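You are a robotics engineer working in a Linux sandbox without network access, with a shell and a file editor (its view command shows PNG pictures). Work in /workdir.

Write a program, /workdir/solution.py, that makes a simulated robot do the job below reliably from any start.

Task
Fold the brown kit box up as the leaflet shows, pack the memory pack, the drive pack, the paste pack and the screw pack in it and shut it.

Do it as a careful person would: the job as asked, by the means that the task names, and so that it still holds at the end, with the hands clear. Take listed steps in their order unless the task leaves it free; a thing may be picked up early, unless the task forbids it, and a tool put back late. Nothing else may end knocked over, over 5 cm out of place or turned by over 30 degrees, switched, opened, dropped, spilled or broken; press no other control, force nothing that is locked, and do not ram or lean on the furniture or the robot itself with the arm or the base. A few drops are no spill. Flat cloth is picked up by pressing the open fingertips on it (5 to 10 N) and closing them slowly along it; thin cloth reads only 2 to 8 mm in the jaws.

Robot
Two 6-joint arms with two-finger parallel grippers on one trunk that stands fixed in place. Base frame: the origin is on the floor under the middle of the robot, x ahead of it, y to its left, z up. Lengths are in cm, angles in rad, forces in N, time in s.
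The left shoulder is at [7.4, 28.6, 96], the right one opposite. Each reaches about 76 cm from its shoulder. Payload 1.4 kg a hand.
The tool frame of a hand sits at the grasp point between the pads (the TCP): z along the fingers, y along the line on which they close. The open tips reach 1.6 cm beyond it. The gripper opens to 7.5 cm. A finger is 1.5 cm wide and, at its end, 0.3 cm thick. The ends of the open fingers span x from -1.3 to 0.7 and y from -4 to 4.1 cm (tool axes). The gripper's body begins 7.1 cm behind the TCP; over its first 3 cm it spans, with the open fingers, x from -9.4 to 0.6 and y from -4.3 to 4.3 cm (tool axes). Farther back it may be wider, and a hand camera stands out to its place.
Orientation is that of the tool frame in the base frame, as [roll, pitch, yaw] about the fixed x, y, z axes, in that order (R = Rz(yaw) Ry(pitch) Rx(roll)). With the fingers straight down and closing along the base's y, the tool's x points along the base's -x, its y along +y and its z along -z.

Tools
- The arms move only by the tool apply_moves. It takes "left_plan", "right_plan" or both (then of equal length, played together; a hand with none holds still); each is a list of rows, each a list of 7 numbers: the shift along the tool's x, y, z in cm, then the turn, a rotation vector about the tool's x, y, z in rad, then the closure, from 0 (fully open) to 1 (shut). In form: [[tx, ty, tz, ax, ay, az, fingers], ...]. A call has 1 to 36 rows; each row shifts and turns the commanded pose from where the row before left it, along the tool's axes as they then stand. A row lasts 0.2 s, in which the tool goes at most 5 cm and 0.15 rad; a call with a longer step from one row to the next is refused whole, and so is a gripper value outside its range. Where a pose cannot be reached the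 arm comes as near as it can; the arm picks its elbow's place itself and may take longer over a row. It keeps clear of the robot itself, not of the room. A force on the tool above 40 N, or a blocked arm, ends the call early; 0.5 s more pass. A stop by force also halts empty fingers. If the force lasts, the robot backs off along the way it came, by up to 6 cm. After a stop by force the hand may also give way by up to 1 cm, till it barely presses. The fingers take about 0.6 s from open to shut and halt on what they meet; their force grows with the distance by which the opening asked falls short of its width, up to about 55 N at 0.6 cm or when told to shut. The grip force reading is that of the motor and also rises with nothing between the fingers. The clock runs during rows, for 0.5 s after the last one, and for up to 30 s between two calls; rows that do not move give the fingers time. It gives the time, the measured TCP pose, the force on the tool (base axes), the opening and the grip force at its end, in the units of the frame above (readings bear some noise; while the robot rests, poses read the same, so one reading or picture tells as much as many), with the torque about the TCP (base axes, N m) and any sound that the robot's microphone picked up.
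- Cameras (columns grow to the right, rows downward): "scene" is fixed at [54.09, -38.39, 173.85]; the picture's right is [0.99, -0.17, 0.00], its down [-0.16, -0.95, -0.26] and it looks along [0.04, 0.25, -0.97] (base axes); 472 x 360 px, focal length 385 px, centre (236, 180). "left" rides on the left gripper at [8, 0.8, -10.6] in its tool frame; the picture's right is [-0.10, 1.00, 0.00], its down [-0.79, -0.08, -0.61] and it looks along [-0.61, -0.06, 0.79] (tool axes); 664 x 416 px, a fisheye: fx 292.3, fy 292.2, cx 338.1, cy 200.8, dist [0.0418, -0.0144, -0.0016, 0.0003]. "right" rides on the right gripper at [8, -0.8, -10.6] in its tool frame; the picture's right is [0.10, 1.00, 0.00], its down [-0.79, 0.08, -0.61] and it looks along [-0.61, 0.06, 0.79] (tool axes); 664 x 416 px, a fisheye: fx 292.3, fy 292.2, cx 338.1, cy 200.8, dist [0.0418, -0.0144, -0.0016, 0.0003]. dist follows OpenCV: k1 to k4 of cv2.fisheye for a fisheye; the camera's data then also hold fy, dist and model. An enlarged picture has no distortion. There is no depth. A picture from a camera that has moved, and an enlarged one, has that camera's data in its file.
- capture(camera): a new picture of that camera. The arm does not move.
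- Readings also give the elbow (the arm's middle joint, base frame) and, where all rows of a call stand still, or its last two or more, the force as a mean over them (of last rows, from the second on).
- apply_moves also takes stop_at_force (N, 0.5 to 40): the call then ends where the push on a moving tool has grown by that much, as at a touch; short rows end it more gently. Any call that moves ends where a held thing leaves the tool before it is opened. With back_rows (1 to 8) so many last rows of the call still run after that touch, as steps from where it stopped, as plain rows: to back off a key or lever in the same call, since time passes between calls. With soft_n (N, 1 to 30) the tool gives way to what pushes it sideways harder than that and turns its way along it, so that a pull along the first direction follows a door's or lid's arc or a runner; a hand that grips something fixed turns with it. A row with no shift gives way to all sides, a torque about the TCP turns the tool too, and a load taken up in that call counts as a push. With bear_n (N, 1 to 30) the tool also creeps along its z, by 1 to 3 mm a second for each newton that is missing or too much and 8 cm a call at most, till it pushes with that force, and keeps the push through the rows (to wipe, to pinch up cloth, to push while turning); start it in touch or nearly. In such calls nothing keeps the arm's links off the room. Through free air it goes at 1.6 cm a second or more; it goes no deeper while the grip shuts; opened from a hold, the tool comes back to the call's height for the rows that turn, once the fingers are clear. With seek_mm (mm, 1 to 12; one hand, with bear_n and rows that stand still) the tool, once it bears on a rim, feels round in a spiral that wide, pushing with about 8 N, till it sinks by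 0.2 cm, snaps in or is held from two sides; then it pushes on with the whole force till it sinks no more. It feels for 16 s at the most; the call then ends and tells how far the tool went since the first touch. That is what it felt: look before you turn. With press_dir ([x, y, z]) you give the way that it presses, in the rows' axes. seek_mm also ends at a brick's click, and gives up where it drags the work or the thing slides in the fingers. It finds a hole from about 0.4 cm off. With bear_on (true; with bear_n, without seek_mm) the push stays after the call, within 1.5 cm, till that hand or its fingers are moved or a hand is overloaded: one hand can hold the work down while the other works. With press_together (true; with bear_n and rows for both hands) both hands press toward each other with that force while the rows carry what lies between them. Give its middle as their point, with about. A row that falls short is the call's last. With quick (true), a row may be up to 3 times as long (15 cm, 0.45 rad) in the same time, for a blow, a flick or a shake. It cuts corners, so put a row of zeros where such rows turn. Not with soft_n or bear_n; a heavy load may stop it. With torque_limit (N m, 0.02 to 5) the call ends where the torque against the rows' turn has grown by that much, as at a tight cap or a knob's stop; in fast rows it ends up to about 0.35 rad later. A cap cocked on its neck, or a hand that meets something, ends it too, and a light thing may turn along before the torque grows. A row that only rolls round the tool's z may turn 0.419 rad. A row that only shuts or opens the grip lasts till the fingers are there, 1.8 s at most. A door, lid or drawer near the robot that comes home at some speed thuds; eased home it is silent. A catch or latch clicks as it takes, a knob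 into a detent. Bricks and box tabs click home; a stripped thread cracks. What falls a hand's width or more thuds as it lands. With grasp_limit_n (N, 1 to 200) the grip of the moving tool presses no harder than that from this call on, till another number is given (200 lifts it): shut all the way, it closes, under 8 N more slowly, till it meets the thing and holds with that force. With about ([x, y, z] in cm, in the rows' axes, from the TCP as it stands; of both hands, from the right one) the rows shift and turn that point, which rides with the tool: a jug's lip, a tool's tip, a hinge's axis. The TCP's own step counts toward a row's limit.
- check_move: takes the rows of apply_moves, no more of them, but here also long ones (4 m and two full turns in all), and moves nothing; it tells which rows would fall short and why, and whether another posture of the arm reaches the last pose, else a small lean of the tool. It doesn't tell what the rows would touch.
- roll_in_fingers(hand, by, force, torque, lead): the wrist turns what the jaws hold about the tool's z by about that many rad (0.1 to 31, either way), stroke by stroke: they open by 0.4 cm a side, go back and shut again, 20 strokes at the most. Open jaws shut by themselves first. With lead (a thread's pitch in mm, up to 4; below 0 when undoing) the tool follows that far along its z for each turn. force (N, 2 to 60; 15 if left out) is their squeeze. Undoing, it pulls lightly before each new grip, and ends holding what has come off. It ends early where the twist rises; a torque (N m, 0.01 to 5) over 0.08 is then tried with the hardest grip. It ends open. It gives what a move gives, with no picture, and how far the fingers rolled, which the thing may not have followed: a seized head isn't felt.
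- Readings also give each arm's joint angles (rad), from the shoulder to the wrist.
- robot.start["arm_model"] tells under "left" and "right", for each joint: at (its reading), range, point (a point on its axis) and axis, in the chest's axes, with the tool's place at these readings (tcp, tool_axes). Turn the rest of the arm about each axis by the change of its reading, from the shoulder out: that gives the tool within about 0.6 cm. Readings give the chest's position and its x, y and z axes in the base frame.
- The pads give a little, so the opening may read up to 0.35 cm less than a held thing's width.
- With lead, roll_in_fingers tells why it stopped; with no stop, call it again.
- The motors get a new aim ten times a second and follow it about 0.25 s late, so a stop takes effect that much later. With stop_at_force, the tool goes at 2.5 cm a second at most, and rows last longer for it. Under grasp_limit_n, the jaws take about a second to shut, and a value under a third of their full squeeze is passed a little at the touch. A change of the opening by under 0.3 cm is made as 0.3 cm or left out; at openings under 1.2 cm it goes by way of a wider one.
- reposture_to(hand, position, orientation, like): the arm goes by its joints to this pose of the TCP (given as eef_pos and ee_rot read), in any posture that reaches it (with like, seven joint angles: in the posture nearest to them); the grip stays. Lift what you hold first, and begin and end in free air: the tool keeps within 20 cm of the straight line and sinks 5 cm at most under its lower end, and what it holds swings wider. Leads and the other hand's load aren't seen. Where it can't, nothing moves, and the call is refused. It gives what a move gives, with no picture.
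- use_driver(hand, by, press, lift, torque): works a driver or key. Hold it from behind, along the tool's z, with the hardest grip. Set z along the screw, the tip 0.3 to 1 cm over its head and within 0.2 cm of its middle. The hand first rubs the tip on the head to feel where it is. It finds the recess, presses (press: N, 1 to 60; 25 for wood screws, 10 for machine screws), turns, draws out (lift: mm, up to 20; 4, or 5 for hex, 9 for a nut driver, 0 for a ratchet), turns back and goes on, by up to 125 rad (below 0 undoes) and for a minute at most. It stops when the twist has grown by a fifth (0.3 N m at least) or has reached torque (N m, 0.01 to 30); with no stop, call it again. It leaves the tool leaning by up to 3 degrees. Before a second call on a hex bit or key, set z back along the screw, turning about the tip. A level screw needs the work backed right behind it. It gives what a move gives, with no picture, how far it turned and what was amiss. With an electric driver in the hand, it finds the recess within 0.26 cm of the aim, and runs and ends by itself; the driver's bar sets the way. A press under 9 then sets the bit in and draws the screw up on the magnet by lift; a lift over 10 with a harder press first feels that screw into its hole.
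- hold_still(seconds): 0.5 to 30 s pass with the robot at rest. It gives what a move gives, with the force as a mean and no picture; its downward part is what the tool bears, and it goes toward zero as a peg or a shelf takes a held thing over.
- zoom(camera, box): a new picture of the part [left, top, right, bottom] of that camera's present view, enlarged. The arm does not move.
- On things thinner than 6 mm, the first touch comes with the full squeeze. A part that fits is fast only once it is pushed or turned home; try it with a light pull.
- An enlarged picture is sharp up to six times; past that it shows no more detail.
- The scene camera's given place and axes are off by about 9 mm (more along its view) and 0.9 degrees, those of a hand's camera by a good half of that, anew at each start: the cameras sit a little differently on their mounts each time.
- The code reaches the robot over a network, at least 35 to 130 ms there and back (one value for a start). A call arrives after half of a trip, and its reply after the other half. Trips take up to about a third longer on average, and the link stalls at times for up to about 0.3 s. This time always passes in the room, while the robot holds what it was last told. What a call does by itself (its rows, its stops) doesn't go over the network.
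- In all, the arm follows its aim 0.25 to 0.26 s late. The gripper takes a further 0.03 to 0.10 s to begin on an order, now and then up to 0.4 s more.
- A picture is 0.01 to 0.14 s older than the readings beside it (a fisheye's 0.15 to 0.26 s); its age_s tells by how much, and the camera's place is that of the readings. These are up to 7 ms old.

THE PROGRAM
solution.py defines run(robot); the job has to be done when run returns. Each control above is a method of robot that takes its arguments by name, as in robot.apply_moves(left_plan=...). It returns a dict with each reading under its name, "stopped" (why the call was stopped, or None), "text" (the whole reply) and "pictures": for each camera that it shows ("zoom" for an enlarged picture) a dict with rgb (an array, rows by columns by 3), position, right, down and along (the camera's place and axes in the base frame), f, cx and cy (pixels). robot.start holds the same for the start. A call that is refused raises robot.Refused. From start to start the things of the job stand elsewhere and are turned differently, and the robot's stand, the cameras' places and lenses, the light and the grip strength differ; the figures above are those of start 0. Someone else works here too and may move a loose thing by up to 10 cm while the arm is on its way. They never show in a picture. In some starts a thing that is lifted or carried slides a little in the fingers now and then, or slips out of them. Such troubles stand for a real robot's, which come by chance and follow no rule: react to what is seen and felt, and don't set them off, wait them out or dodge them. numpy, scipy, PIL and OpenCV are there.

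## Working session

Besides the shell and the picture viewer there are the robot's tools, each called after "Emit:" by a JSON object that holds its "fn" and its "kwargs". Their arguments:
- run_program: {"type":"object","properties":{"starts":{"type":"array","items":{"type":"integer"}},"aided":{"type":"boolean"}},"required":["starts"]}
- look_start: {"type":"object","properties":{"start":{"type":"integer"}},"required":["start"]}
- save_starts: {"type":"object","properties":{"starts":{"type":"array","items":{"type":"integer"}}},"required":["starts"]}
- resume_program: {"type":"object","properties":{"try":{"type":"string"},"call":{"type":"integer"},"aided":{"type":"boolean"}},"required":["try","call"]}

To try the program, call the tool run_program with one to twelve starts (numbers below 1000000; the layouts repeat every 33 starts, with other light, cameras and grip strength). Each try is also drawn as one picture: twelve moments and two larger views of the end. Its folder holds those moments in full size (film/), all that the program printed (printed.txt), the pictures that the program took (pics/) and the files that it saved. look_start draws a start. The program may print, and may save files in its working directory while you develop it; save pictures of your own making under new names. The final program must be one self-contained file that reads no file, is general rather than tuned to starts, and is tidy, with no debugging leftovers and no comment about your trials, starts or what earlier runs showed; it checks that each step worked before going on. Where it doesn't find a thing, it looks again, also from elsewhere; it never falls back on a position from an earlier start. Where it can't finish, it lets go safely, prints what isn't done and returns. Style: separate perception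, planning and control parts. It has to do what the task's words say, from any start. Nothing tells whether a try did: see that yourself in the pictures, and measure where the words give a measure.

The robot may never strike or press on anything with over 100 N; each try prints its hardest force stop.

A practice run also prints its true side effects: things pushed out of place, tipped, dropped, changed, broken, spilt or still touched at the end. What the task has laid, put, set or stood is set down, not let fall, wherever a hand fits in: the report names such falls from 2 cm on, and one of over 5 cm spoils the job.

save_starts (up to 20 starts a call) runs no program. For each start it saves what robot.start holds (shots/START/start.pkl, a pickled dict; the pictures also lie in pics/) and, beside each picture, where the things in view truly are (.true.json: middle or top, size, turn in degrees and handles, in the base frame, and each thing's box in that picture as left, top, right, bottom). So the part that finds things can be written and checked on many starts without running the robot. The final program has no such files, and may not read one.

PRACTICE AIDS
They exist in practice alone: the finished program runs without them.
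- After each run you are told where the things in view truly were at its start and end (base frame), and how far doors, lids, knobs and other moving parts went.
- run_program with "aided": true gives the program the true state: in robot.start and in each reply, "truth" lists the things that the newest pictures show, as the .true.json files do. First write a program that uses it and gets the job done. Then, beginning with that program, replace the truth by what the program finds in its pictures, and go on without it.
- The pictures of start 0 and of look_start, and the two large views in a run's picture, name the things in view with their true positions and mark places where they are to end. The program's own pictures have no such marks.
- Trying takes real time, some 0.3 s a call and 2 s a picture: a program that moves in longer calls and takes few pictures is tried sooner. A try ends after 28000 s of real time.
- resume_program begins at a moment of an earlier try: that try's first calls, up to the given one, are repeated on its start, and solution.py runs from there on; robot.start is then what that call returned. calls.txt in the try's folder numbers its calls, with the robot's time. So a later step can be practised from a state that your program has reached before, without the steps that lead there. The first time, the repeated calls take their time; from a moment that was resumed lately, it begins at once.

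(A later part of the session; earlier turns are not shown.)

```bash
cd /workdir; ls; wc -l src/*; cat m.sh
```

```text
b.sh
dev
lg.sh
m.sh
maps.py
maps2.py
mk.sh
pics
runs
sh.sh
sheet.py
shots
solution.py
src
start0
tmp
x
   119 src/10_geometry.py
   284 src/20_models.py
   450 src/30_perception.py
   218 src/40_planning.py
    64 src/42_viewing.py
   523 src/45_strokes.py
   128 src/47_moving.py
   158 src/48_packing.py
    94 src/49_tasks.py
   211 src/50_control.py
   141 src/55_skills.py
   156 src/57_looking.py
   226 src/60_job.py
     4 src/70_run.final
  2776 total
#!/bin/bash
# build solution.py (and tmp/sol.py for offline import) from src/* plus extra dev files
cd /workdir; cat src/*.py "$@" > solution.py; cp solution.py tmp/sol.py; python3 -c "import sys;sys.path.insert(0,'tmp');import sol"
```

```bash
cd /workdir; cat src/60_job* src/70_run.final src/49_tasks*
```

```text
# ======================================================================== the job

EASY_CARRY = 4.0


class Job:
    def __init__(self, robot):
        self.rig, self.room = Rig(robot), Room()
        self.eyes = Eyes(self.rig, self.room)
        self.tries, self.tried, self.tray_home = Counter(), defaultdict(list), None

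    @property
    def sighting(self):
        return Sighting(self.room.box, self.room.angles)

    def box_in_place(self, side):
        return self.eyes.box_in_place(self.eyes.capture(side))

    def count(self, title, most=6):
        self.tries[title] += 1
        if self.tries[title] > most:
            raise Stuck("could not " + title)

    def move_box(self, target):
        """Takes the box toward the target. Tells whether there was a way."""
        before, found = self.sighting, move_plan(self.rig, self.room, target)
        if found:
            trace_move(target, *found)
            moved = act(self.rig, self.room, found[1], self.box_in_place)
            self.eyes.follow_box(*[before._replace(box=found[0])] * moved, before)
        return bool(found)

    def find_place(self, rater, usual, good):
        """Moves the box to a pose at which a step costs less, if it costs too much here.

        The rater makes a function that gives the cost at any pose of the box as it is folded now.
        """
        room, visited, target = self.room, [], None
        cost = rater()(room.box)
        for count in range(9 * (cost > good)):
            if target is None:
                least, target = find_station(room, rater(), usual, good, visited)
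                visited.append(target)
            if target is None or cost < least + 0.4 + 0.15 * count:
                return
            if not self.move_box(target) or remoteness(room.box, target) < 1.5:
                target = None
            cost = rater()(room.box)
            if target is None and (np.isfinite(cost) or len(visited) > 3):
                return

    def attempt(self, tasks):
        """Does the task that suits the box's pose best, in another way than before, and looks at the outcome."""
        rig, room = self.rig, self.room

        def step(task):
            return task.step(room).shunning(self.tried[task.title])

        task = min(tasks, key=lambda task: step(task).cost_at(rig, room.box)) if tasks[1:] else tasks[0]
        self.count(task.title)
        self.find_place(lambda: partial(step(task).cost_at, rig), task.station, task.good + 0.3 * len(self.tried[task.title]))
        plan, before = step(task).plan(rig, room.box), self.sighting
        trace_task(task, plan)
        if not plan and tray_footing(room, room.tray, task.station) < 2:
            self.slide_tray(lambda: places_aside(room, task.station))
        done = bool(plan) and carry_out(rig, room, plan, task.dwell, self.box_in_place)
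        if plan:
            self.tried[task.title].append(inv(room.box) @ next(iter(plan.parts.values()))[0].pose)
        self.eyes.follow_box(*[before._replace(angles={**before.angles, **folds}) for folds in [task.result, *task.mishaps] * done], before)

    def work_off(self, planner):
        for tasks in iter(lambda: planner(self.room.angles, self.tries), []):
            self.attempt(tasks)

    def fold(self):
        while self.room.angles["front"] < 75:
            self.rig.heard = ""
            self.attempt(wall_tasks(self.room.angles, self.tries))
        self.room.angles.update(TUCKED)
        while self.rig.heard.count("click") < 2 and self.tries[SEAT_TASK.title] < 2:
            self.attempt([SEAT_TASK])
        self.work_off(cover_tasks)

    def slide_tray(self, targets):
        """Slides the tray to the first of these poses that a hand can take it to. Tells whether there was one."""
        rig, room, eyes = self.rig, self.room, self.eyes
        room.take_stock(skip=["tray", *room.on_tray()])
        target, hands = next(((T, hands) for T in targets() for hands in [tray_plan(rig, room, T)] if hands), (None, None))
        room.take_stock()
        if hands:
            trace_tray(target, hands)
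            if self.tray_home is None:
                self.tray_home = room.tray
            moved = act(rig, room, hands, lambda side: eyes.tray_in_place(eyes.capture(side)))
            eyes.follow_tray(target if moved else room.tray)
        return bool(hands)

    def plan_carry(self, name):
        """Plans a pack's way into the box; the tray or else the box is brought nearer if it has none."""
        rig, room = self.rig, self.room

        def plan(box):
            room.take_stock(skip=[name])
            carry = Packing(rig, room, name, self.tried[name]).plan(box)
            room.take_stock()
            return carry

        if plan(room.box).cost > EASY_CARRY and name in room.on_tray() and self.tries["slide the tray"] < 4:
            self.tries["slide the tray"] += 1
            self.slide_tray(lambda: places_at_hand(rig, room))
        if name in room.packs:
            self.find_place(lambda: lambda box: plan(box).cost, room.box, EASY_CARRY)
        return plan(room.box)

    def stow(self, name):
        """One try at laying a pack in its berth; ends with a look at where the pack is."""
        rig, room, eyes = self.rig, self.room, self.eyes
        _, side, grip, target = carry = self.plan_carry(name)
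        trace_carry(name, carry)
        if side is None:
            return eyes.follow_tray(room.tray)
        rig.park(room, OTHER[side])
        known = room.pack_pose(name)
        if not bring(rig, room, {side: hovering(room, name, grip)}):
            return self.tried[name].append(grip.pose)
        source = find_pack(eyes.capture(side), name, known, 2)
        trace_pack("near", name, source, known)
        if source is None and not self.tries["pack the " + name] % 2:
            source = known
        if source is None or gap(source, known)[1] > 0.25:
            eyes.follow_pack(name, known)
            return eyes.follow_tray(room.tray)
        room.take_stock(skip=[name])
        self.tried[name].append(grip.pose)
        guess = self.deliver(name, source, carry) if pick_up(rig, side, name, source, grip) else source
        if rig[side].goal.width == 0:
            let_go(rig, side, grip.width + 1, 2)
        eyes.follow_pack(name, guess, eyes.capture(side))
        trace_pack("laid", name, room.pack_pose(name), guess)
        room.take_stock()

    def deliver(self, name, source, carry):
        """Takes a held pack to its berth, or back if there is no way. Gives the pose at which to look for it."""
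        rig, room, eyes = self.rig, self.room, self.eyes
        _, side, grip, target = carry
        for _ in range(2):
            goal = room.box @ target
            arrived = rig.travel(room, side, shifted(placed(goal, grip._replace(width=0.0)), CARRY_HEIGHT * UP))
            views = eyes.capture(side)
            if not (arrived and holds(rig[side], name)) or eyes.box_in_place(views):
                break
            eyes.follow_box(self.sighting)
        if holds(rig[side], name):
            meant = rig[side].pose @ inv(grip.pose)
            seen = find_pack(views, name, meant, 3)
            trace_pack("held", name, seen, meant)
            slid = 0 if seen is None else (inv(meant) @ seen)[0, 3]
            if not arrived:
                goal = source
                rig.travel(room, side, shifted(placed(goal, grip._replace(width=0.0)), PICK_HEIGHT * UP))
            set_down(rig, side, goal @ pose([np.clip(slid, -0.4, 0.4) - slid, 0, 0]), grip)
        return goal

    def next_pack(self):
        """The last pack if it lies badly in the box and has had few tries, or else the next one that waits."""
        room = self.room
        astray = [name for name, T in list(room.packed.items())[-1:]
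                  if self.tries["pack the " + name] < 3 and not lies_well(name, T)]
        return next(iter(astray + [name for name in LAYOUT if name in room.packs]), None)

    def pack(self):
        self.eyes.follow_tray(self.room.tray)
        for name in iter(self.next_pack, None):
            self.count("pack the " + name)
            self.stow(name)
        with suppress(Stuck):
            self.return_tray()

    def return_tray(self):
        room, home = self.room, self.tray_home

        def hindrance(box):
            card = apply(inv(course(room.tray, home, 2)) @ box, card_points(room.angles)[::3])
            return 0 if block_distance(np.abs(card[..., :2]) - TRAY[:2] / 2).min() > 0.8 else np.inf

        while home is not None and (np.array(gap(room.tray, home)) > [2, rad(10)]).any():
            self.count("put the tray back")
            self.find_place(lambda: hindrance, LID_STATION, 0)
            self.slide_tray(lambda: [blend(room.tray, home, share) for share in (1, 0.9, 0.7, 0.5)])

    def shut(self):
        self.work_off(shut_tasks)

    def stand_back(self):
        """Sets down what a hand still holds, and takes the hands out of the way."""
        rig, room = self.rig, self.room
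        for side in SIDES:
            arm = rig[side]
            if arm.load is not None:
                height = apply(arm.pose, arm.load)[:, 2].min() - TABLE - TRAY_FLOOR
                rig.move(side, shifted(arm.goal, -height * UP), step=PACE["touch"])
            if arm.goal.width == 0 and arm.width > 0.15:
                let_go(rig, side, arm.width + 1, CARRY_HEIGHT)
        for side in 2 * SIDES:
            rig.park(room, side)

    def do(self):
        """Goes through the job's stages as far as it can, and says which are left undone."""
        stages = {"find the things": self.eyes.survey, "fold the box": self.fold, "pack it": self.pack,
                  "shut it": self.shut, "put the tray back": self.return_tray}
        for number, stage in enumerate(stages.values()):
            try:
                stage()
            except Exception as trouble:
                trace_trouble()
                print(f"Stopped: {trouble}. Not done: {', '.join(list(stages)[number:])}.")
                for tidy in (self.stand_back, self.return_tray):
                    with suppress(Exception):
                        tidy()
                break
        else:
            print("The box is folded, packed and shut.")
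        with suppress(Exception):
            self.stand_back()


def run(robot):
    Job(robot).do()


# ======================================================================== planning: what comes next

Task = namedtuple("Task", "title step result station good dwell mishaps", defaults=(8, ()))
Task.__doc__ = """A step to plan, the folds it should leave, the usual pose of the box for it, a cost that is good enough,
how long to keep the card bent, and the folds that a failure may leave."""


def station(x, y, yaw):
    return pose([x, y, TABLE], rz(rad(yaw)))


SIDE_STATION, EAR_STATION, FRONT_STATION = station(42, 6, -42), station(40, 6, 5), station(40, 6, -7)
WING_STATION, FLAP_STATION, LID_STATION = station(30, 10, -70), station(31, 3, -14), station(40, 4, -42)


def sweep_task(name, goal, rest, place, good):
    return Task(f"fold {name} to {goal:.0f}", lambda room: sweep_step(room, name, goal), {name: rest}, place, good)


def lid_tasks(angles):
    """A first crease in the lid lets the hands get under the other panels."""
    if angles["lid"] < 5:
        return [Task("lift the lid", lambda room: prise_step(room, "lid", 47), {"lid": 9}, SIDE_STATION, 2.0, 0)]
    return [sweep_task("lid", 66, 17, SIDE_STATION, 2.0)._replace(dwell=0)] if angles["lid"] < 12 else []


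def side_task(name, angles):
    """A side is bent far over to make it stand; its ears give way backward. With its ears in, it is only pushed up."""
    ears = [ear for ear in family(name)[1:] if angles[ear] < 20]
    task = sweep_task(name, 147 if len(ears) == 2 else 104, 86, EAR_STATION, 2.0)
    return task._replace(result={**task.result, **dict.fromkeys(ears, -15)})


def ear_task(name, goal, title):
    return Task(title, lambda room: ear_step(room, name, goal), {name: 88}, EAR_STATION, 3.3, 6)


def wall_tasks(angles, tries):
    """Sides up, ears in, front wall up, over and down."""
    def below(names, least):
        return [name for name in names if angles[name] < least]

    if below(WALLS, 12):
        return lid_tasks(angles) or [sweep_task(name, 88, 38, SIDE_STATION, 2.8)._replace(dwell=0) for name in below(WALLS, 12)]
    if angles["front"] < 12:
        if below(WALLS, 72) or below(WALLS, 80) and len(below(EARS, 20)) == 4:
            return [side_task(name, angles) for name in below(WALLS, 80)]
        ears = [name for name in EARS if angles[name] < 78 - 3 * tries["fold " + name]]
        if ears:
            return [ear_task(name, 150, "fold " + name) for name in ears]
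    low = [sweep_task(name, 97, 87, FRONT_STATION, 2.0)._replace(dwell=2) for name in below(WALLS, 84)]
    low = [task for task in low if tries[task.title] < 3]
    if low:
        return low
    if angles["front"] < 30:
        return angles["front"] < 12 and lid_tasks(angles) or [sweep_task("front", 88, 47, FRONT_STATION, 2.0)]
    return [Task("tuck the inner wall in", tuck_step, TUCKED, FRONT_STATION, 1.8, 0)]


def heel_tasks(angles, tries, least):
    """Back ears that stick out would jam the back wall."""
    titles = {name: f"fold {name} farther" for name in HEELS if angles[name] < least}
    return [ear_task(name, 152 + 4 * tries[title], title) for name, title in titles.items() if tries[title] < 3]


def cover_tasks(angles, tries):
    """Wings and flap in, back wall up."""
    tasks = [sweep_task(name, 166, 95, WING_STATION, 2.5) for name in WINGS if angles[name] < 86]
    tasks = [task for task in tasks if tries[task.title] < 3 or angles[next(iter(task.result))] < 80]
    flap = sweep_task("flap", 113, 66, FLAP_STATION, 3.0)
    if not tasks and angles["flap"] < 59 - 3 * tries[flap.title]:
        tasks = [flap]
    if tasks and angles["back"] < 12:
        return lid_tasks(angles) or tasks
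    title = "crease the back wall"
    if angles["back"] > 22 - 3 * tries[title]:
        return []
    return heel_tasks(angles, tries, 84) or [
        Task(title, lambda room: tilt_step(room, 65), {"back": 30}, LID_STATION, 2.0, 6)]


def shut_tasks(angles, tries):
    """Lid down with its flap behind the front wall, then level."""
    if not lid_down(angles):
        step = partial(shut_step, bend=min(115 + 3 * tries["shut the lid"], 124))
        return angles["back"] < 36 and heel_tasks(angles, tries, 76) or [
            Task("shut the lid", step, SHUT, LID_STATION, 2.8, 0, [SPRUNG])]
    task = Task("press the lid level", level_step, {"lid": 180 - angles["back"]}, LID_STATION, 3.0, 5)
    return [task] if angles["back"] + angles["lid"] < (np.inf, 172, 170, 0)[tries[task.title]] else []


SEAT_TASK = Task("press the front wall home", seat_step, TUCKED, FRONT_STATION, 2.0, 0)
```

```bash
cd /workdir; cat src/20_models.py src/57_looking.py
```

```text
# ======================================================================== models: the arm

SIDES = ("left", "right")
OTHER = {"left": "right", "right": "left"}
MIRROR = {"left": -1, "right": 1}
UPPER, FORE, FORE_BEND = 26.4, np.hypot(24.5, 6.0), np.arctan2(6.0, 24.5)
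WRIST, HAND, HAND_SIDE, SHOULDER_OUT = 7.4, 16.63, 4.4, 2.0
TOOL_AXES = np.array([[0, 0, 1.0], [0, 1, 0], [-1, 0, 0]])
Q_LOW = np.array([-2.583, -1.536, 0.035, -1.536, 0.035, -2.059])
Q_HIGH = np.array([3.019, 2.059, 3.054, 1.536, 3.107, 2.059])
STIFFNESS = np.array([80, 80, 80, 10, 10, 10.0])
FRICTION = np.array([0.0048, 0.015, 0.008, 0.007, 0.007, 0.0078])
SAG = np.array([0, 0.001, 0.0015, 0.0045, 0.002, 0])
PLAY = np.array([0.003, 0.001, 0, 0, 0.001, 0])
CARRIED = np.triu(np.ones((6, 6)))[:, 1:] * [1.4, 1.0, 0.47, 0.4, 0.7]
BODY_FRONT = 17.0


def arm_base(side):
    return np.array([6.0, -30.0 * MIRROR[side], 96.0])


def arm_chain(side, q):
    """Joint points, joint axes and tool pose at the joint angles q."""
    m = MIRROR[side]
    R1 = rz(m * q[..., 0])
    R3 = R1 @ ry(q[..., 1] + q[..., 2] - np.pi / 2)
    R4 = R3 @ ry(q[..., 3])
    R6 = R4 @ rz(-m * (q[..., 4] - np.pi / 2)) @ rx(m * q[..., 5])
    shoulder = arm_base(side) + R1[..., 0] * SHOULDER_OUT
    elbow = shoulder + (R1 @ ry(q[..., 1]))[..., 2] * UPPER
    pitch = elbow + R3 @ [24.5, 0, 6.0]
    wrist = pitch + R4[..., 0] * WRIST
    tool = pose(wrist + R6 @ [HAND, 0, -HAND_SIDE], R6 @ TOOL_AXES)
    points = np.stack([0 * shoulder + arm_base(side), shoulder, elbow, pitch, wrist, wrist], -2)
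    axes = np.stack([m * R1[..., 2], R1[..., 1], R1[..., 1], R1[..., 1], -m * R4[..., 2], m * R6[..., 0]], -2)
    return points, axes, tool


def forward(side, q):
    return arm_chain(side, q)[2]


def inverse(side, T):
    """Joint angles for tool poses, and how much farther the arm could stretch."""
    m = MIRROR[side]
    X, Y, Z = T[..., :3, 0], T[..., :3, 1], T[..., :3, 2]
    w = T[..., :3, 3] - HAND * Z - HAND_SIDE * X - arm_base(side)
    yaw = np.arctan2(w[..., 1], w[..., 0])
    c, s = np.cos(yaw), np.sin(yaw)
    pitch = wrap(np.arctan2(-Z[..., 2], c * Z[..., 0] + s * Z[..., 1]) - 1.2) + 1.2
    x, y, z = (c * v[..., 1] - s * v[..., 0] for v in (X, Y, Z))
    r = np.hypot(w[..., 0], w[..., 1]) - SHOULDER_OUT - WRIST * np.cos(pitch)
    h = w[..., 2] + WRIST * np.sin(pitch)
    d = np.hypot(r, h)
    bend = np.arccos(np.clip((d * d - UPPER ** 2 - FORE ** 2) / (2 * UPPER * FORE), -1, 1))
    q2 = np.arctan2(r, h) - np.arctan2(FORE * np.sin(bend), UPPER + FORE * np.cos(bend))
    q3 = bend + FORE_BEND
    q5 = np.pi / 2 - m * np.arcsin(np.clip(z, -1, 1))
    return np.stack([m * yaw, q2, q3, pitch + np.pi / 2 - q2 - q3, q5, m * np.arctan2(x, y)], -1), UPPER + FORE - d


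def weight_torques(side, q):
    points, axes, T = arm_chain(side, q)
    wrist, along = points[..., 4:5, :], T[..., None, :3, 2]
    centres = np.concatenate([(points[..., 1:4, :] + points[..., 2:5, :]) / 2, wrist + 2 * along, wrist + 8 * along], -2)
    lever = CARRIED @ centres - CARRIED.sum(1)[:, None] * points
    return 0.0981 * (axes[..., 1] * lever[..., 0] - axes[..., 0] * lever[..., 1])


def levers(side, q, at):
    """Joint torque, in N m, for each newton exerted at a point of the tool."""
    points, axes, T = arm_chain(side, q)
    return np.cross(axes, spot(T, at)[..., None, :] - points) / 100


def lead(side, q, way):
    """How far the soft joints must be told to go beyond q to exert the way's force."""
    return (levers(side, q, way.at) * way.force[..., None, :]).sum(-1) / STIFFNESS


def strain(side, q, way):
    """That lead as a share of what the robot bears before it takes the arm for blocked."""
    beyond = lead(side, q, way)
    far, angle = gap(forward(side, q), forward(side, q + beyond))
    return np.max([far / 11.3, angle / 0.32, np.abs(beyond).max(-1) / 0.2], 0)


class ArmModel:
    """An arm with its errors: six joint zeros, the base's shift, and the camera's shift and turn on its mount."""

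    def __init__(self, side):
        self.side = side
        self.errors = np.zeros(15)

    def solve(self, T):
        q, stretch = inverse(self.side, pose(-self.errors[6:9]) @ T)
        return q - self.errors[:6] - SAG * weight_torques(self.side, q), stretch

    def joints_for(self, T):
        return self.solve(T)[0]

    def pose_at(self, q, errors=None):
        errors = self.errors if errors is None else errors
        return pose(errors[6:9]) @ forward(self.side, q + errors[:6] + SAG * weight_torques(self.side, q))


# ======================================================================== models: the hand

OPEN, TIP = 7.5, 1.6
HAND_BLOCKS = np.array([[[-9.4, -4.4, -8.3], [0.6, 4.4, -5.9]],
                        [[-7.3, -2.9, -19.5], [-1.5, 2.9, -8.3]],
                        [[-9.7, -2.0, -10.5], [-7.0, 2.0, -8.3]],
                        [[-1.5, -0.8, -13.2], [7.5, 0.8, -11.8]],
                        [[7.3, -2.0, -13.0], [9.7, 2.0, -10.4]]])
BLADE_Z = [-5.9, -5.2, -3.7, -1.7, 0.3, TIP]
BLADE_BACK = [-9.2, -9.2, -5.7, -3.5, -1.6, -0.4]
BLADE_THICK = [2.3, 2.3, 1.6, 1.0, 0.6, 0.25]
# Rows of x, y, z and the finger (-1, 0 or 1) that the point rides on; for the balls also a radius.
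HAND_CORNERS = np.array(
    [[b[i, 0], b[j, 1], b[k, 2], 0] for b in HAND_BLOCKS for i in (0, 1) for j in (0, 1) for k in (0, 1)]
    + [[x, f * thick, z, f] for z, back, thick in zip(BLADE_Z[:-1], BLADE_BACK, BLADE_THICK)
       for x in (back, 0.55) for f in (-1, 1)])
HAND_BALLS = np.array(
    [[x, f * y, z, f, r] for f in (-1, 1) for x, y, z, r in (
        (-0.1, 0.2, 1.0, 0.7), (-0.9, 0.4, -0.6, 1.4), (-1.8, 0.6, -2.8, 2.3),
        (-1.1, 1.1, -5.2, 2.0), (-4.5, 1.1, -4.8, 2.1), (-7.8, 1.1, -5.6, 1.9))]
    + [[x, y, -7.1, 0, 2.2] for x in (-7.9, -4.4, -0.9) for y in (-2.9, 0, 2.9)]
    + [[-4.4, 0, z, 0, 3.3] for z in (-10.5, -13.5)] + [[x, 0, -12.5, 0, 1.5] for x in (0.5, 3, 5.5)]
    + [[-8.3, 0, -9.4, 0, 2.4], [8.5, 0, -11.7, 0, 2.6]])
LINK_SHARES = np.array([np.eye(6)[a] * (1 - s) + np.eye(6)[a - 1] * s
                        for a, count in ((4, 3), (3, 7), (2, 4)) for s in np.arange(count) / count])
BALL_RADII = np.r_[HAND_BALLS[:, 4], [4.4] * 3, [4.8] * 7, [5.2] * 4]
# The robot's own guard keeps the arms farther apart than their true sizes ask.
GUARD_SHARE = np.r_[[0.4] * 12, 2.6, 0.5, 2.6, 1, 0, 1, [0.4] * 10, [2] * 14]
GUARD_LEAST = np.r_[[0] * 12, 3.2, 2.6, 3.2, 1, 0, 1, 3.2, 1, 3.2, [1] * 5, 2.6, 2.6, [4.6] * 14]
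GUARD = np.float32(np.add.outer(BALL_RADII, BALL_RADII) + np.maximum(
    np.add.outer(GUARD_SHARE, GUARD_SHARE), np.maximum.outer(GUARD_LEAST, GUARD_LEAST)))
KEY_BALLS = [2, 8, 12, 14, 18, 20, 21, 24, 27, 28, 30, 32, 34]


def on_hand(rows, width):
    """Tool-frame places of the hand's points at this opening."""
    return rows[:, :3] + np.asarray(width, float)[..., None, None] * rows[:, 3:4] * [0, 0.5, 0]


def hand_clearance(tool, width, points, blades=True):
    """Rough distance from each point to the hand at each pose; below zero inside it."""
    p = apply(inv(tool), points)
    best = np.min([block_distance(np.maximum(low - p, p - high)) for low, high in HAND_BLOCKS], 0)
    if blades:
        x, y, z = p[..., 0], np.abs(p[..., 1]) - np.asarray(width)[..., None] / 2, p[..., 2]
        outside = np.stack([np.maximum(x - 0.5, 0.72 * (np.interp(z, BLADE_Z, BLADE_BACK) - x)),
                            np.maximum(-y, y - np.interp(z, BLADE_Z, BLADE_THICK)),
                            np.maximum(z - TIP, BLADE_Z[0] - z)], -1)
        best = np.minimum(best, block_distance(outside))
    return best


# ======================================================================== models: the box

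TABLE, CARD = 74.0, 0.28
Panel = namedtuple("Panel", "parent hinge out outline")
Panel.__doc__ = "A panel of the flat blank: a point of its crease, the way out from the crease, and its outline."


def make_panels():
    """The blank in the box frame: u to the right, v toward the lid, the origin under the floor's middle."""
    def both(half):
        return np.array(half + [(-u, v) for u, v in half[::-1]])

    panels = {
        "floor": Panel(None, None, None, both([(9.15, -6.16), (9.15, 6.16)])),
        "front": Panel("floor", (0, -6.16), (0, -1), both([(9.3, -11.1), (9.3, -6.7), (9.15, -6.16)])),
        "top": Panel("front", (0, -10.96), (0, -1), both([(8.87, -11.64), (8.87, -10.96)])),
        "inner": Panel("top", (0, -11.64), (0, -1), both(
            [(3.2, -16.31), (3.45, -16.6), (6.6, -16.6), (6.85, -16.31), (8.57, -16.31), (8.85, -11.64)])),
        "back": Panel("floor", (0, 6.16), (0, 1), both([(9.15, 6.16), (9.15, 10.95)])),
        "lid": Panel("back", (0, 10.95), (0, 1), both([(8.76, 10.95), (8.76, 22.24)])),
        "flap": Panel("lid", (0, 22.24), (0, 1), both([(8.18, 22.24), (7.0, 26.14)]))}
    for s, end in ((-1, "L"), (1, "R")):
        def this(outline):
            return np.array(outline)[::s] * [s, 1]

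        panels["side" + end] = Panel("floor", (s * 9.15, 0), (s, 0), this(
            [(9.15, -5.85), (13.93, -5.85), (13.93, 5.85), (9.15, 5.85)]))
        panels["ear" + end] = Panel("side" + end, (s * 11.6, -5.82), (0, -1), this(
            [(9.42, -11.88), (12.7, -11.88), (13.72, -9.85), (13.72, -5.82), (9.42, -5.82)]))
        panels["heel" + end] = Panel("side" + end, (s * 11.6, 5.82), (0, 1), this(
            [(9.42, 5.82), (13.7, 5.82), (13.7, 9.32), (12.7, 11.28), (9.42, 11.28)]))
        panels["wing" + end] = Panel("lid", (s * 8.76, 17.9), (s, 0), this(
            [(8.76, 11.5), (9.4, 11.65), (10.15, 12.13), (11.0, 13.0), (11.85, 14.3), (12.65, 15.9),
             (12.65, 19.95), (8.76, 21.54)]))
    return panels


PANELS = make_panels()
NAMES = list(PANELS)
HINGES = NAMES[1:]
WALLS, HEELS, WINGS = ("sideL", "sideR"), ("heelL", "heelR"), ("wingL", "wingR")
EARS = ("earL", "earR", *HEELS)
FLAT = dict.fromkeys(HINGES, 0.0)
TUCKED = {"front": 90, "top": 80, "inner": 98, "sideL": 90, "sideR": 90, "earL": 90, "earR": 90}
SHUT = {"back": 87, "lid": 87, "flap": 92, "wingL": 90, "wingR": 90, "heelL": 90, "heelR": 90}
SPRUNG = {"back": 47, "lid": 48}


def lid_down(angles):
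    """A lid stays this low only with its flap behind the front wall."""
    return angles["back"] > 75 and angles["back"] + angles["lid"] > 163


def crease(name):
    """The crease's frame on the flat blank: x out along the panel, y along the crease, z up."""
    panel = PANELS[name]
    return pose([*panel.hinge, 0], rz(np.arctan2(panel.out[1], panel.out[0])))


CREASES = {name: (crease(name), inv(crease(name))) for name in HINGES}


def frames(angles):
    """For each panel, the pose that takes its points of the flat blank (z = 0 mid-card) to the box frame.

    With "tipped" among the angles, the lid lies flat on the table in place of the floor.
    """
    F = {"floor": pose([0, 0, CARD / 2])}
    for name in HINGES:
        to, back = CREASES[name]
        F[name] = F[PANELS[name].parent] @ to @ pose(R=ry(-rad(angles.get(name, 0)))) @ back
    level = F["floor"] @ inv(F["lid"]) if "tipped" in angles else np.eye(4)
    return {name: level @ T for name, T in F.items()}


def family(name):
    return [name] + [member for child in HINGES if PANELS[child].parent == name for member in family(child)]


def panel_points(name):
    outline = PANELS[name].outline
    rim = [np.linspace(a, b, int(np.ceil(norm(b - a) / 0.7)), endpoint=False)
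           for a, b in zip(outline, np.roll(outline, -1, 0))]
    low, high = outline.min(0), outline.max(0)
    grid = np.mgrid[low[0] + 0.7:high[0]:1.4, low[1] + 0.6:high[1]:1.4].reshape(2, -1).T
    flat = np.vstack(rim + [grid[inside(outline, grid)]])
    return np.c_[flat, np.zeros(len(flat))]


PANEL_POINTS = {name: panel_points(name) for name in NAMES}


def card_points(angles, names=NAMES):
    F = frames(angles)
    return np.vstack([np.zeros((0, 3))] + [apply(F[name], PANEL_POINTS[name]) for name in names])


def standing(angles, skip=()):
    """Points of the card that stand above the table, in the box frame."""
    points = card_points(angles, [name for name in NAMES if name not in skip])
    return points[points[:, 2] > 0.55]


# ======================================================================== models: the packs

PACKS = {"screw": np.array([5.0, 3.4, 1.8]), "paste": np.array([8.0, 2.8, 1.8]),
         "memory": np.array([8.5, 4.2, 1.7]), "drive": np.array([9.8, 4.0, 1.7])}
TRAY, TRAY_FLOOR = np.array([14.0, 29.0, 1.2]), 0.4


def block_points(size, step=1.0):
    """Points on the top and the sides of a block about its middle."""
    axes = [np.linspace(-side / 2, side / 2, int(side / step) + 2) for side in size]
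    points = np.stack(np.meshgrid(*axes), -1).reshape(-1, 3)
    return points[(np.abs(points[:, :2]) == size[:2] / 2).any(1) | (points[:, 2] == size[2] / 2)]


def tray_rim():
    points = block_points(TRAY, 1.2)
    return points[(np.abs(points[:, :2]) == TRAY[:2] / 2).any(1)] + TRAY[2] / 2 * UP


TRAY_RIM = tray_rim()


# ======================================================================== control: looking

class Eyes:
    """Takes the pictures and keeps the room's model up to date."""

    def __init__(self, rig, room):
        self.rig, self.room = rig, room
        self.scene, self.fixes, self.looks, self.alarmed = None, [], 0, False

    def capture(self, *cameras):
        robot = self.rig.robot
        self.rig.read(robot.hold_still(seconds=0.5))
        return [View(robot.capture(camera=camera)["pictures"][camera], self.rig.arms.get(camera)) for camera in cameras]

    def close_up(self, centre, half):
        """An enlarged picture of the scene camera around a point."""
        (column, row), (height, width) = self.scene.project(centre), self.scene.warm.shape
        rows = min(half * self.scene.lens["f"] / norm(centre - self.scene.eye), height / 2)
        size = np.array([rows * width / height, rows])
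        middle = np.clip([column, row], size, [width, height] - size)
        view = View(self.rig.robot.zoom(camera="scene", box=[*(middle - size).tolist(), *(middle + size).tolist()])["pictures"]["zoom"])
        view.pose = self.scene.pose
        return view

    def view(self, points, variant=0):
        """Takes the hands to where they see these points, and their pictures from there."""
        ways = paired_viewpoints(self.rig, self.room, points, variant)
        bring(self.rig, self.room, {side: way for side, way in ways.items() if self.rig[side].load is None})
        return self.capture(*SIDES)

    def find_blank(self):
        """Finds the flat blank and a first measure of the arms' errors; gives the pictures."""
        rig, room = self.rig, self.room
        first = [View(picture, rig.arms.get(name)) for name, picture in rig.robot.start.get("pictures", {}).items()]
        for attempt in range(3):
            for side in SIDES:
                rig.park(room, side)
            views = self.capture("scene")
            if attempt or len(first) < 3:
                first = self.view(pose([32 + 8 * attempt, 10, TABLE])[None, :3, 3] + card_points(FLAT), attempt)
            views += [view for view in first if view.arm]
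            box = locate(views, Sighting(pose([40, 10, TABLE]), FLAT), rad(np.arange(0, 360, 5)), 45).box
            fixes = [(view, *fix) for view in views for fix in [resect(view, box, (1.5, 0.05))] if fix]
            if fixes:
                self.fixes = [fix for fix in fixes if fix[0].arm]
                room.box = adjust(self.fixes, rig, box)
                return views
        raise Stuck("the box was not found")

    def chart(self, views):
        """Finds the packs and their tray, and maps what else stands on the table."""
        room, self.scene = self.room, views[0]
        fix = resect(self.scene, room.box, (0.9, 0.016))
        if fix:
            self.scene.pose = room.box @ fix[0]
        rough = [find_pack(views[:3], name, pose([50, -10, TABLE + TRAY_FLOOR + 0.9]), 45) for name in ("paste", "memory")]
        rough = [T[:3, 3] for T in rough if T is not None]
        if not rough:
            raise Stuck("the packs were not found")
        close = [self.close_up(np.mean(rough, 0), 19)] + views[1:]
        packs = {name: find_pack(close, name, pose(np.mean(rough, 0)), 19) for name in PACKS}
        room.packs = {name: T for name, T in packs.items() if T is not None}
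        room.tray = tray_under(room.packs)
        room.table, room.taken, room.fixed = map_table(views, room.box, room.tray)
        room.take_stock()

    def survey(self):
        """Measures the arms' errors on the flat blank, and maps the table."""
        rig, room = self.rig, self.room
        views = self.find_blank()
        self.chart(views)
        for side in SIDES:
            rig.park(room, OTHER[side])
            for way in varied_viewpoints(rig[side], room, 8):
                if rig.travel(room, side, way):
                    view, = self.capture(side)
                    fix = resect(view, room.box, (1.5, 0.05))
                    if fix:
                        views.append(view)
                        self.fixes.append((view, *fix))
                        room.box = adjust(self.fixes, rig, room.box)
                        rig.recalibrated()
        self.chart(views)
        return views

    def follow_box(self, *guesses):
        """Looks at the box, from elsewhere too if need be, and takes over its pose and folds."""
        room, views = self.room, []
        room.box, room.angles = guesses[0]
        room.maybe = [guess.angles for guess in guesses[1:]]
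        for variant in range(4):
            views += self.view(apply(room.box, card_points(room.angles)), self.looks % 5 * bool(variant) + variant)
            score, found = track(views, guesses)
            trace_look(views, guesses, found, score)
            if score > 0.24:
                break
        else:
            raise Stuck("the box was lost from sight")
        self.looks += 1
        (room.box, room.angles), room.maybe = found, []

    def box_in_place(self, views):
        """Whether the pictures show the box where it was last seen. The answer is no only once in a row."""
        known = Sighting(self.room.box, self.room.angles)
        found = fit(views, known, (20, 12, 6, 4), 1, 2, CALIBRATED)[0]
        score, count = panel_scores(views, found).sum(1)
        trace_check(views, known, found, score, count)
        self.alarmed = not self.alarmed and (remoteness(found.box, known.box) > 1.2 or score < 0.1 * count - 3)
        return not self.alarmed

    def tray_in_place(self, views):
        seen = find_tray(views, self.room.tray)
        self.alarmed = not self.alarmed and seen is not None and remoteness(seen, self.room.tray) > 1.5
        return not self.alarmed

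    def follow_tray(self, guess):
        """Looks for the tray near this pose and for the packs that are not in the box. Tells how far off it stood."""
        room, views = self.room, []
        room.packs.update({name: guess @ inv(room.tray) @ room.packs[name] for name in room.on_tray()})
        room.tray = guess
        room.take_stock()
        for variant in range(3):
            views += self.view(apply(guess, TRAY_RIM), variant) + [self.close_up(guess[:3, 3], 26)]
            tray = find_tray(views, guess)
            if tray is not None:
                break
        else:
            raise Stuck("the tray was lost from sight")
        riding, room.tray = room.on_tray(), tray
        for name in list(room.packs):
            self.follow_pack(name, tray @ inv(guess) @ room.packs[name] if name in riding else room.packs[name], views)
        room.take_stock()
        trace_packs(views)

    def follow_pack(self, name, guess, views=()):
        """Finds a pack near this pose or anywhere else, and notes whether it is in the box."""
        room, views = self.room, list(views)
        seen = find_pack(views, name, guess, 2.5)
        for variant in range(4):
            if seen is None:
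                around = guess if variant < 2 else pose([42, -5 + 15 * (variant - 2), TABLE + 1])
                views += self.view(apply(around, block_points(np.array([14, 14, 1]), 3)), variant)
                views.append(self.close_up(around[:3, 3], 25))
                seen = find_pack(views, name, guess, 14 + 12 * variant)
        if seen is None:
            raise Stuck(f"the {name} pack was lost from sight")
        room.packs.pop(name, None)
        room.packed.pop(name, None)
        if (np.abs(spot(inv(room.box), seen[:3, 3])[:2]) < [8.5, 5.5]).all():
            room.packed[name] = inv(room.box) @ seen
            room.packed[name][2, 3] = berth(name)[2, 3]
        else:
            room.packs[name] = seen
            seen[2, 3] = TABLE + PACKS[name][2] / 2 + TRAY_FLOOR * (name in room.on_tray())
```

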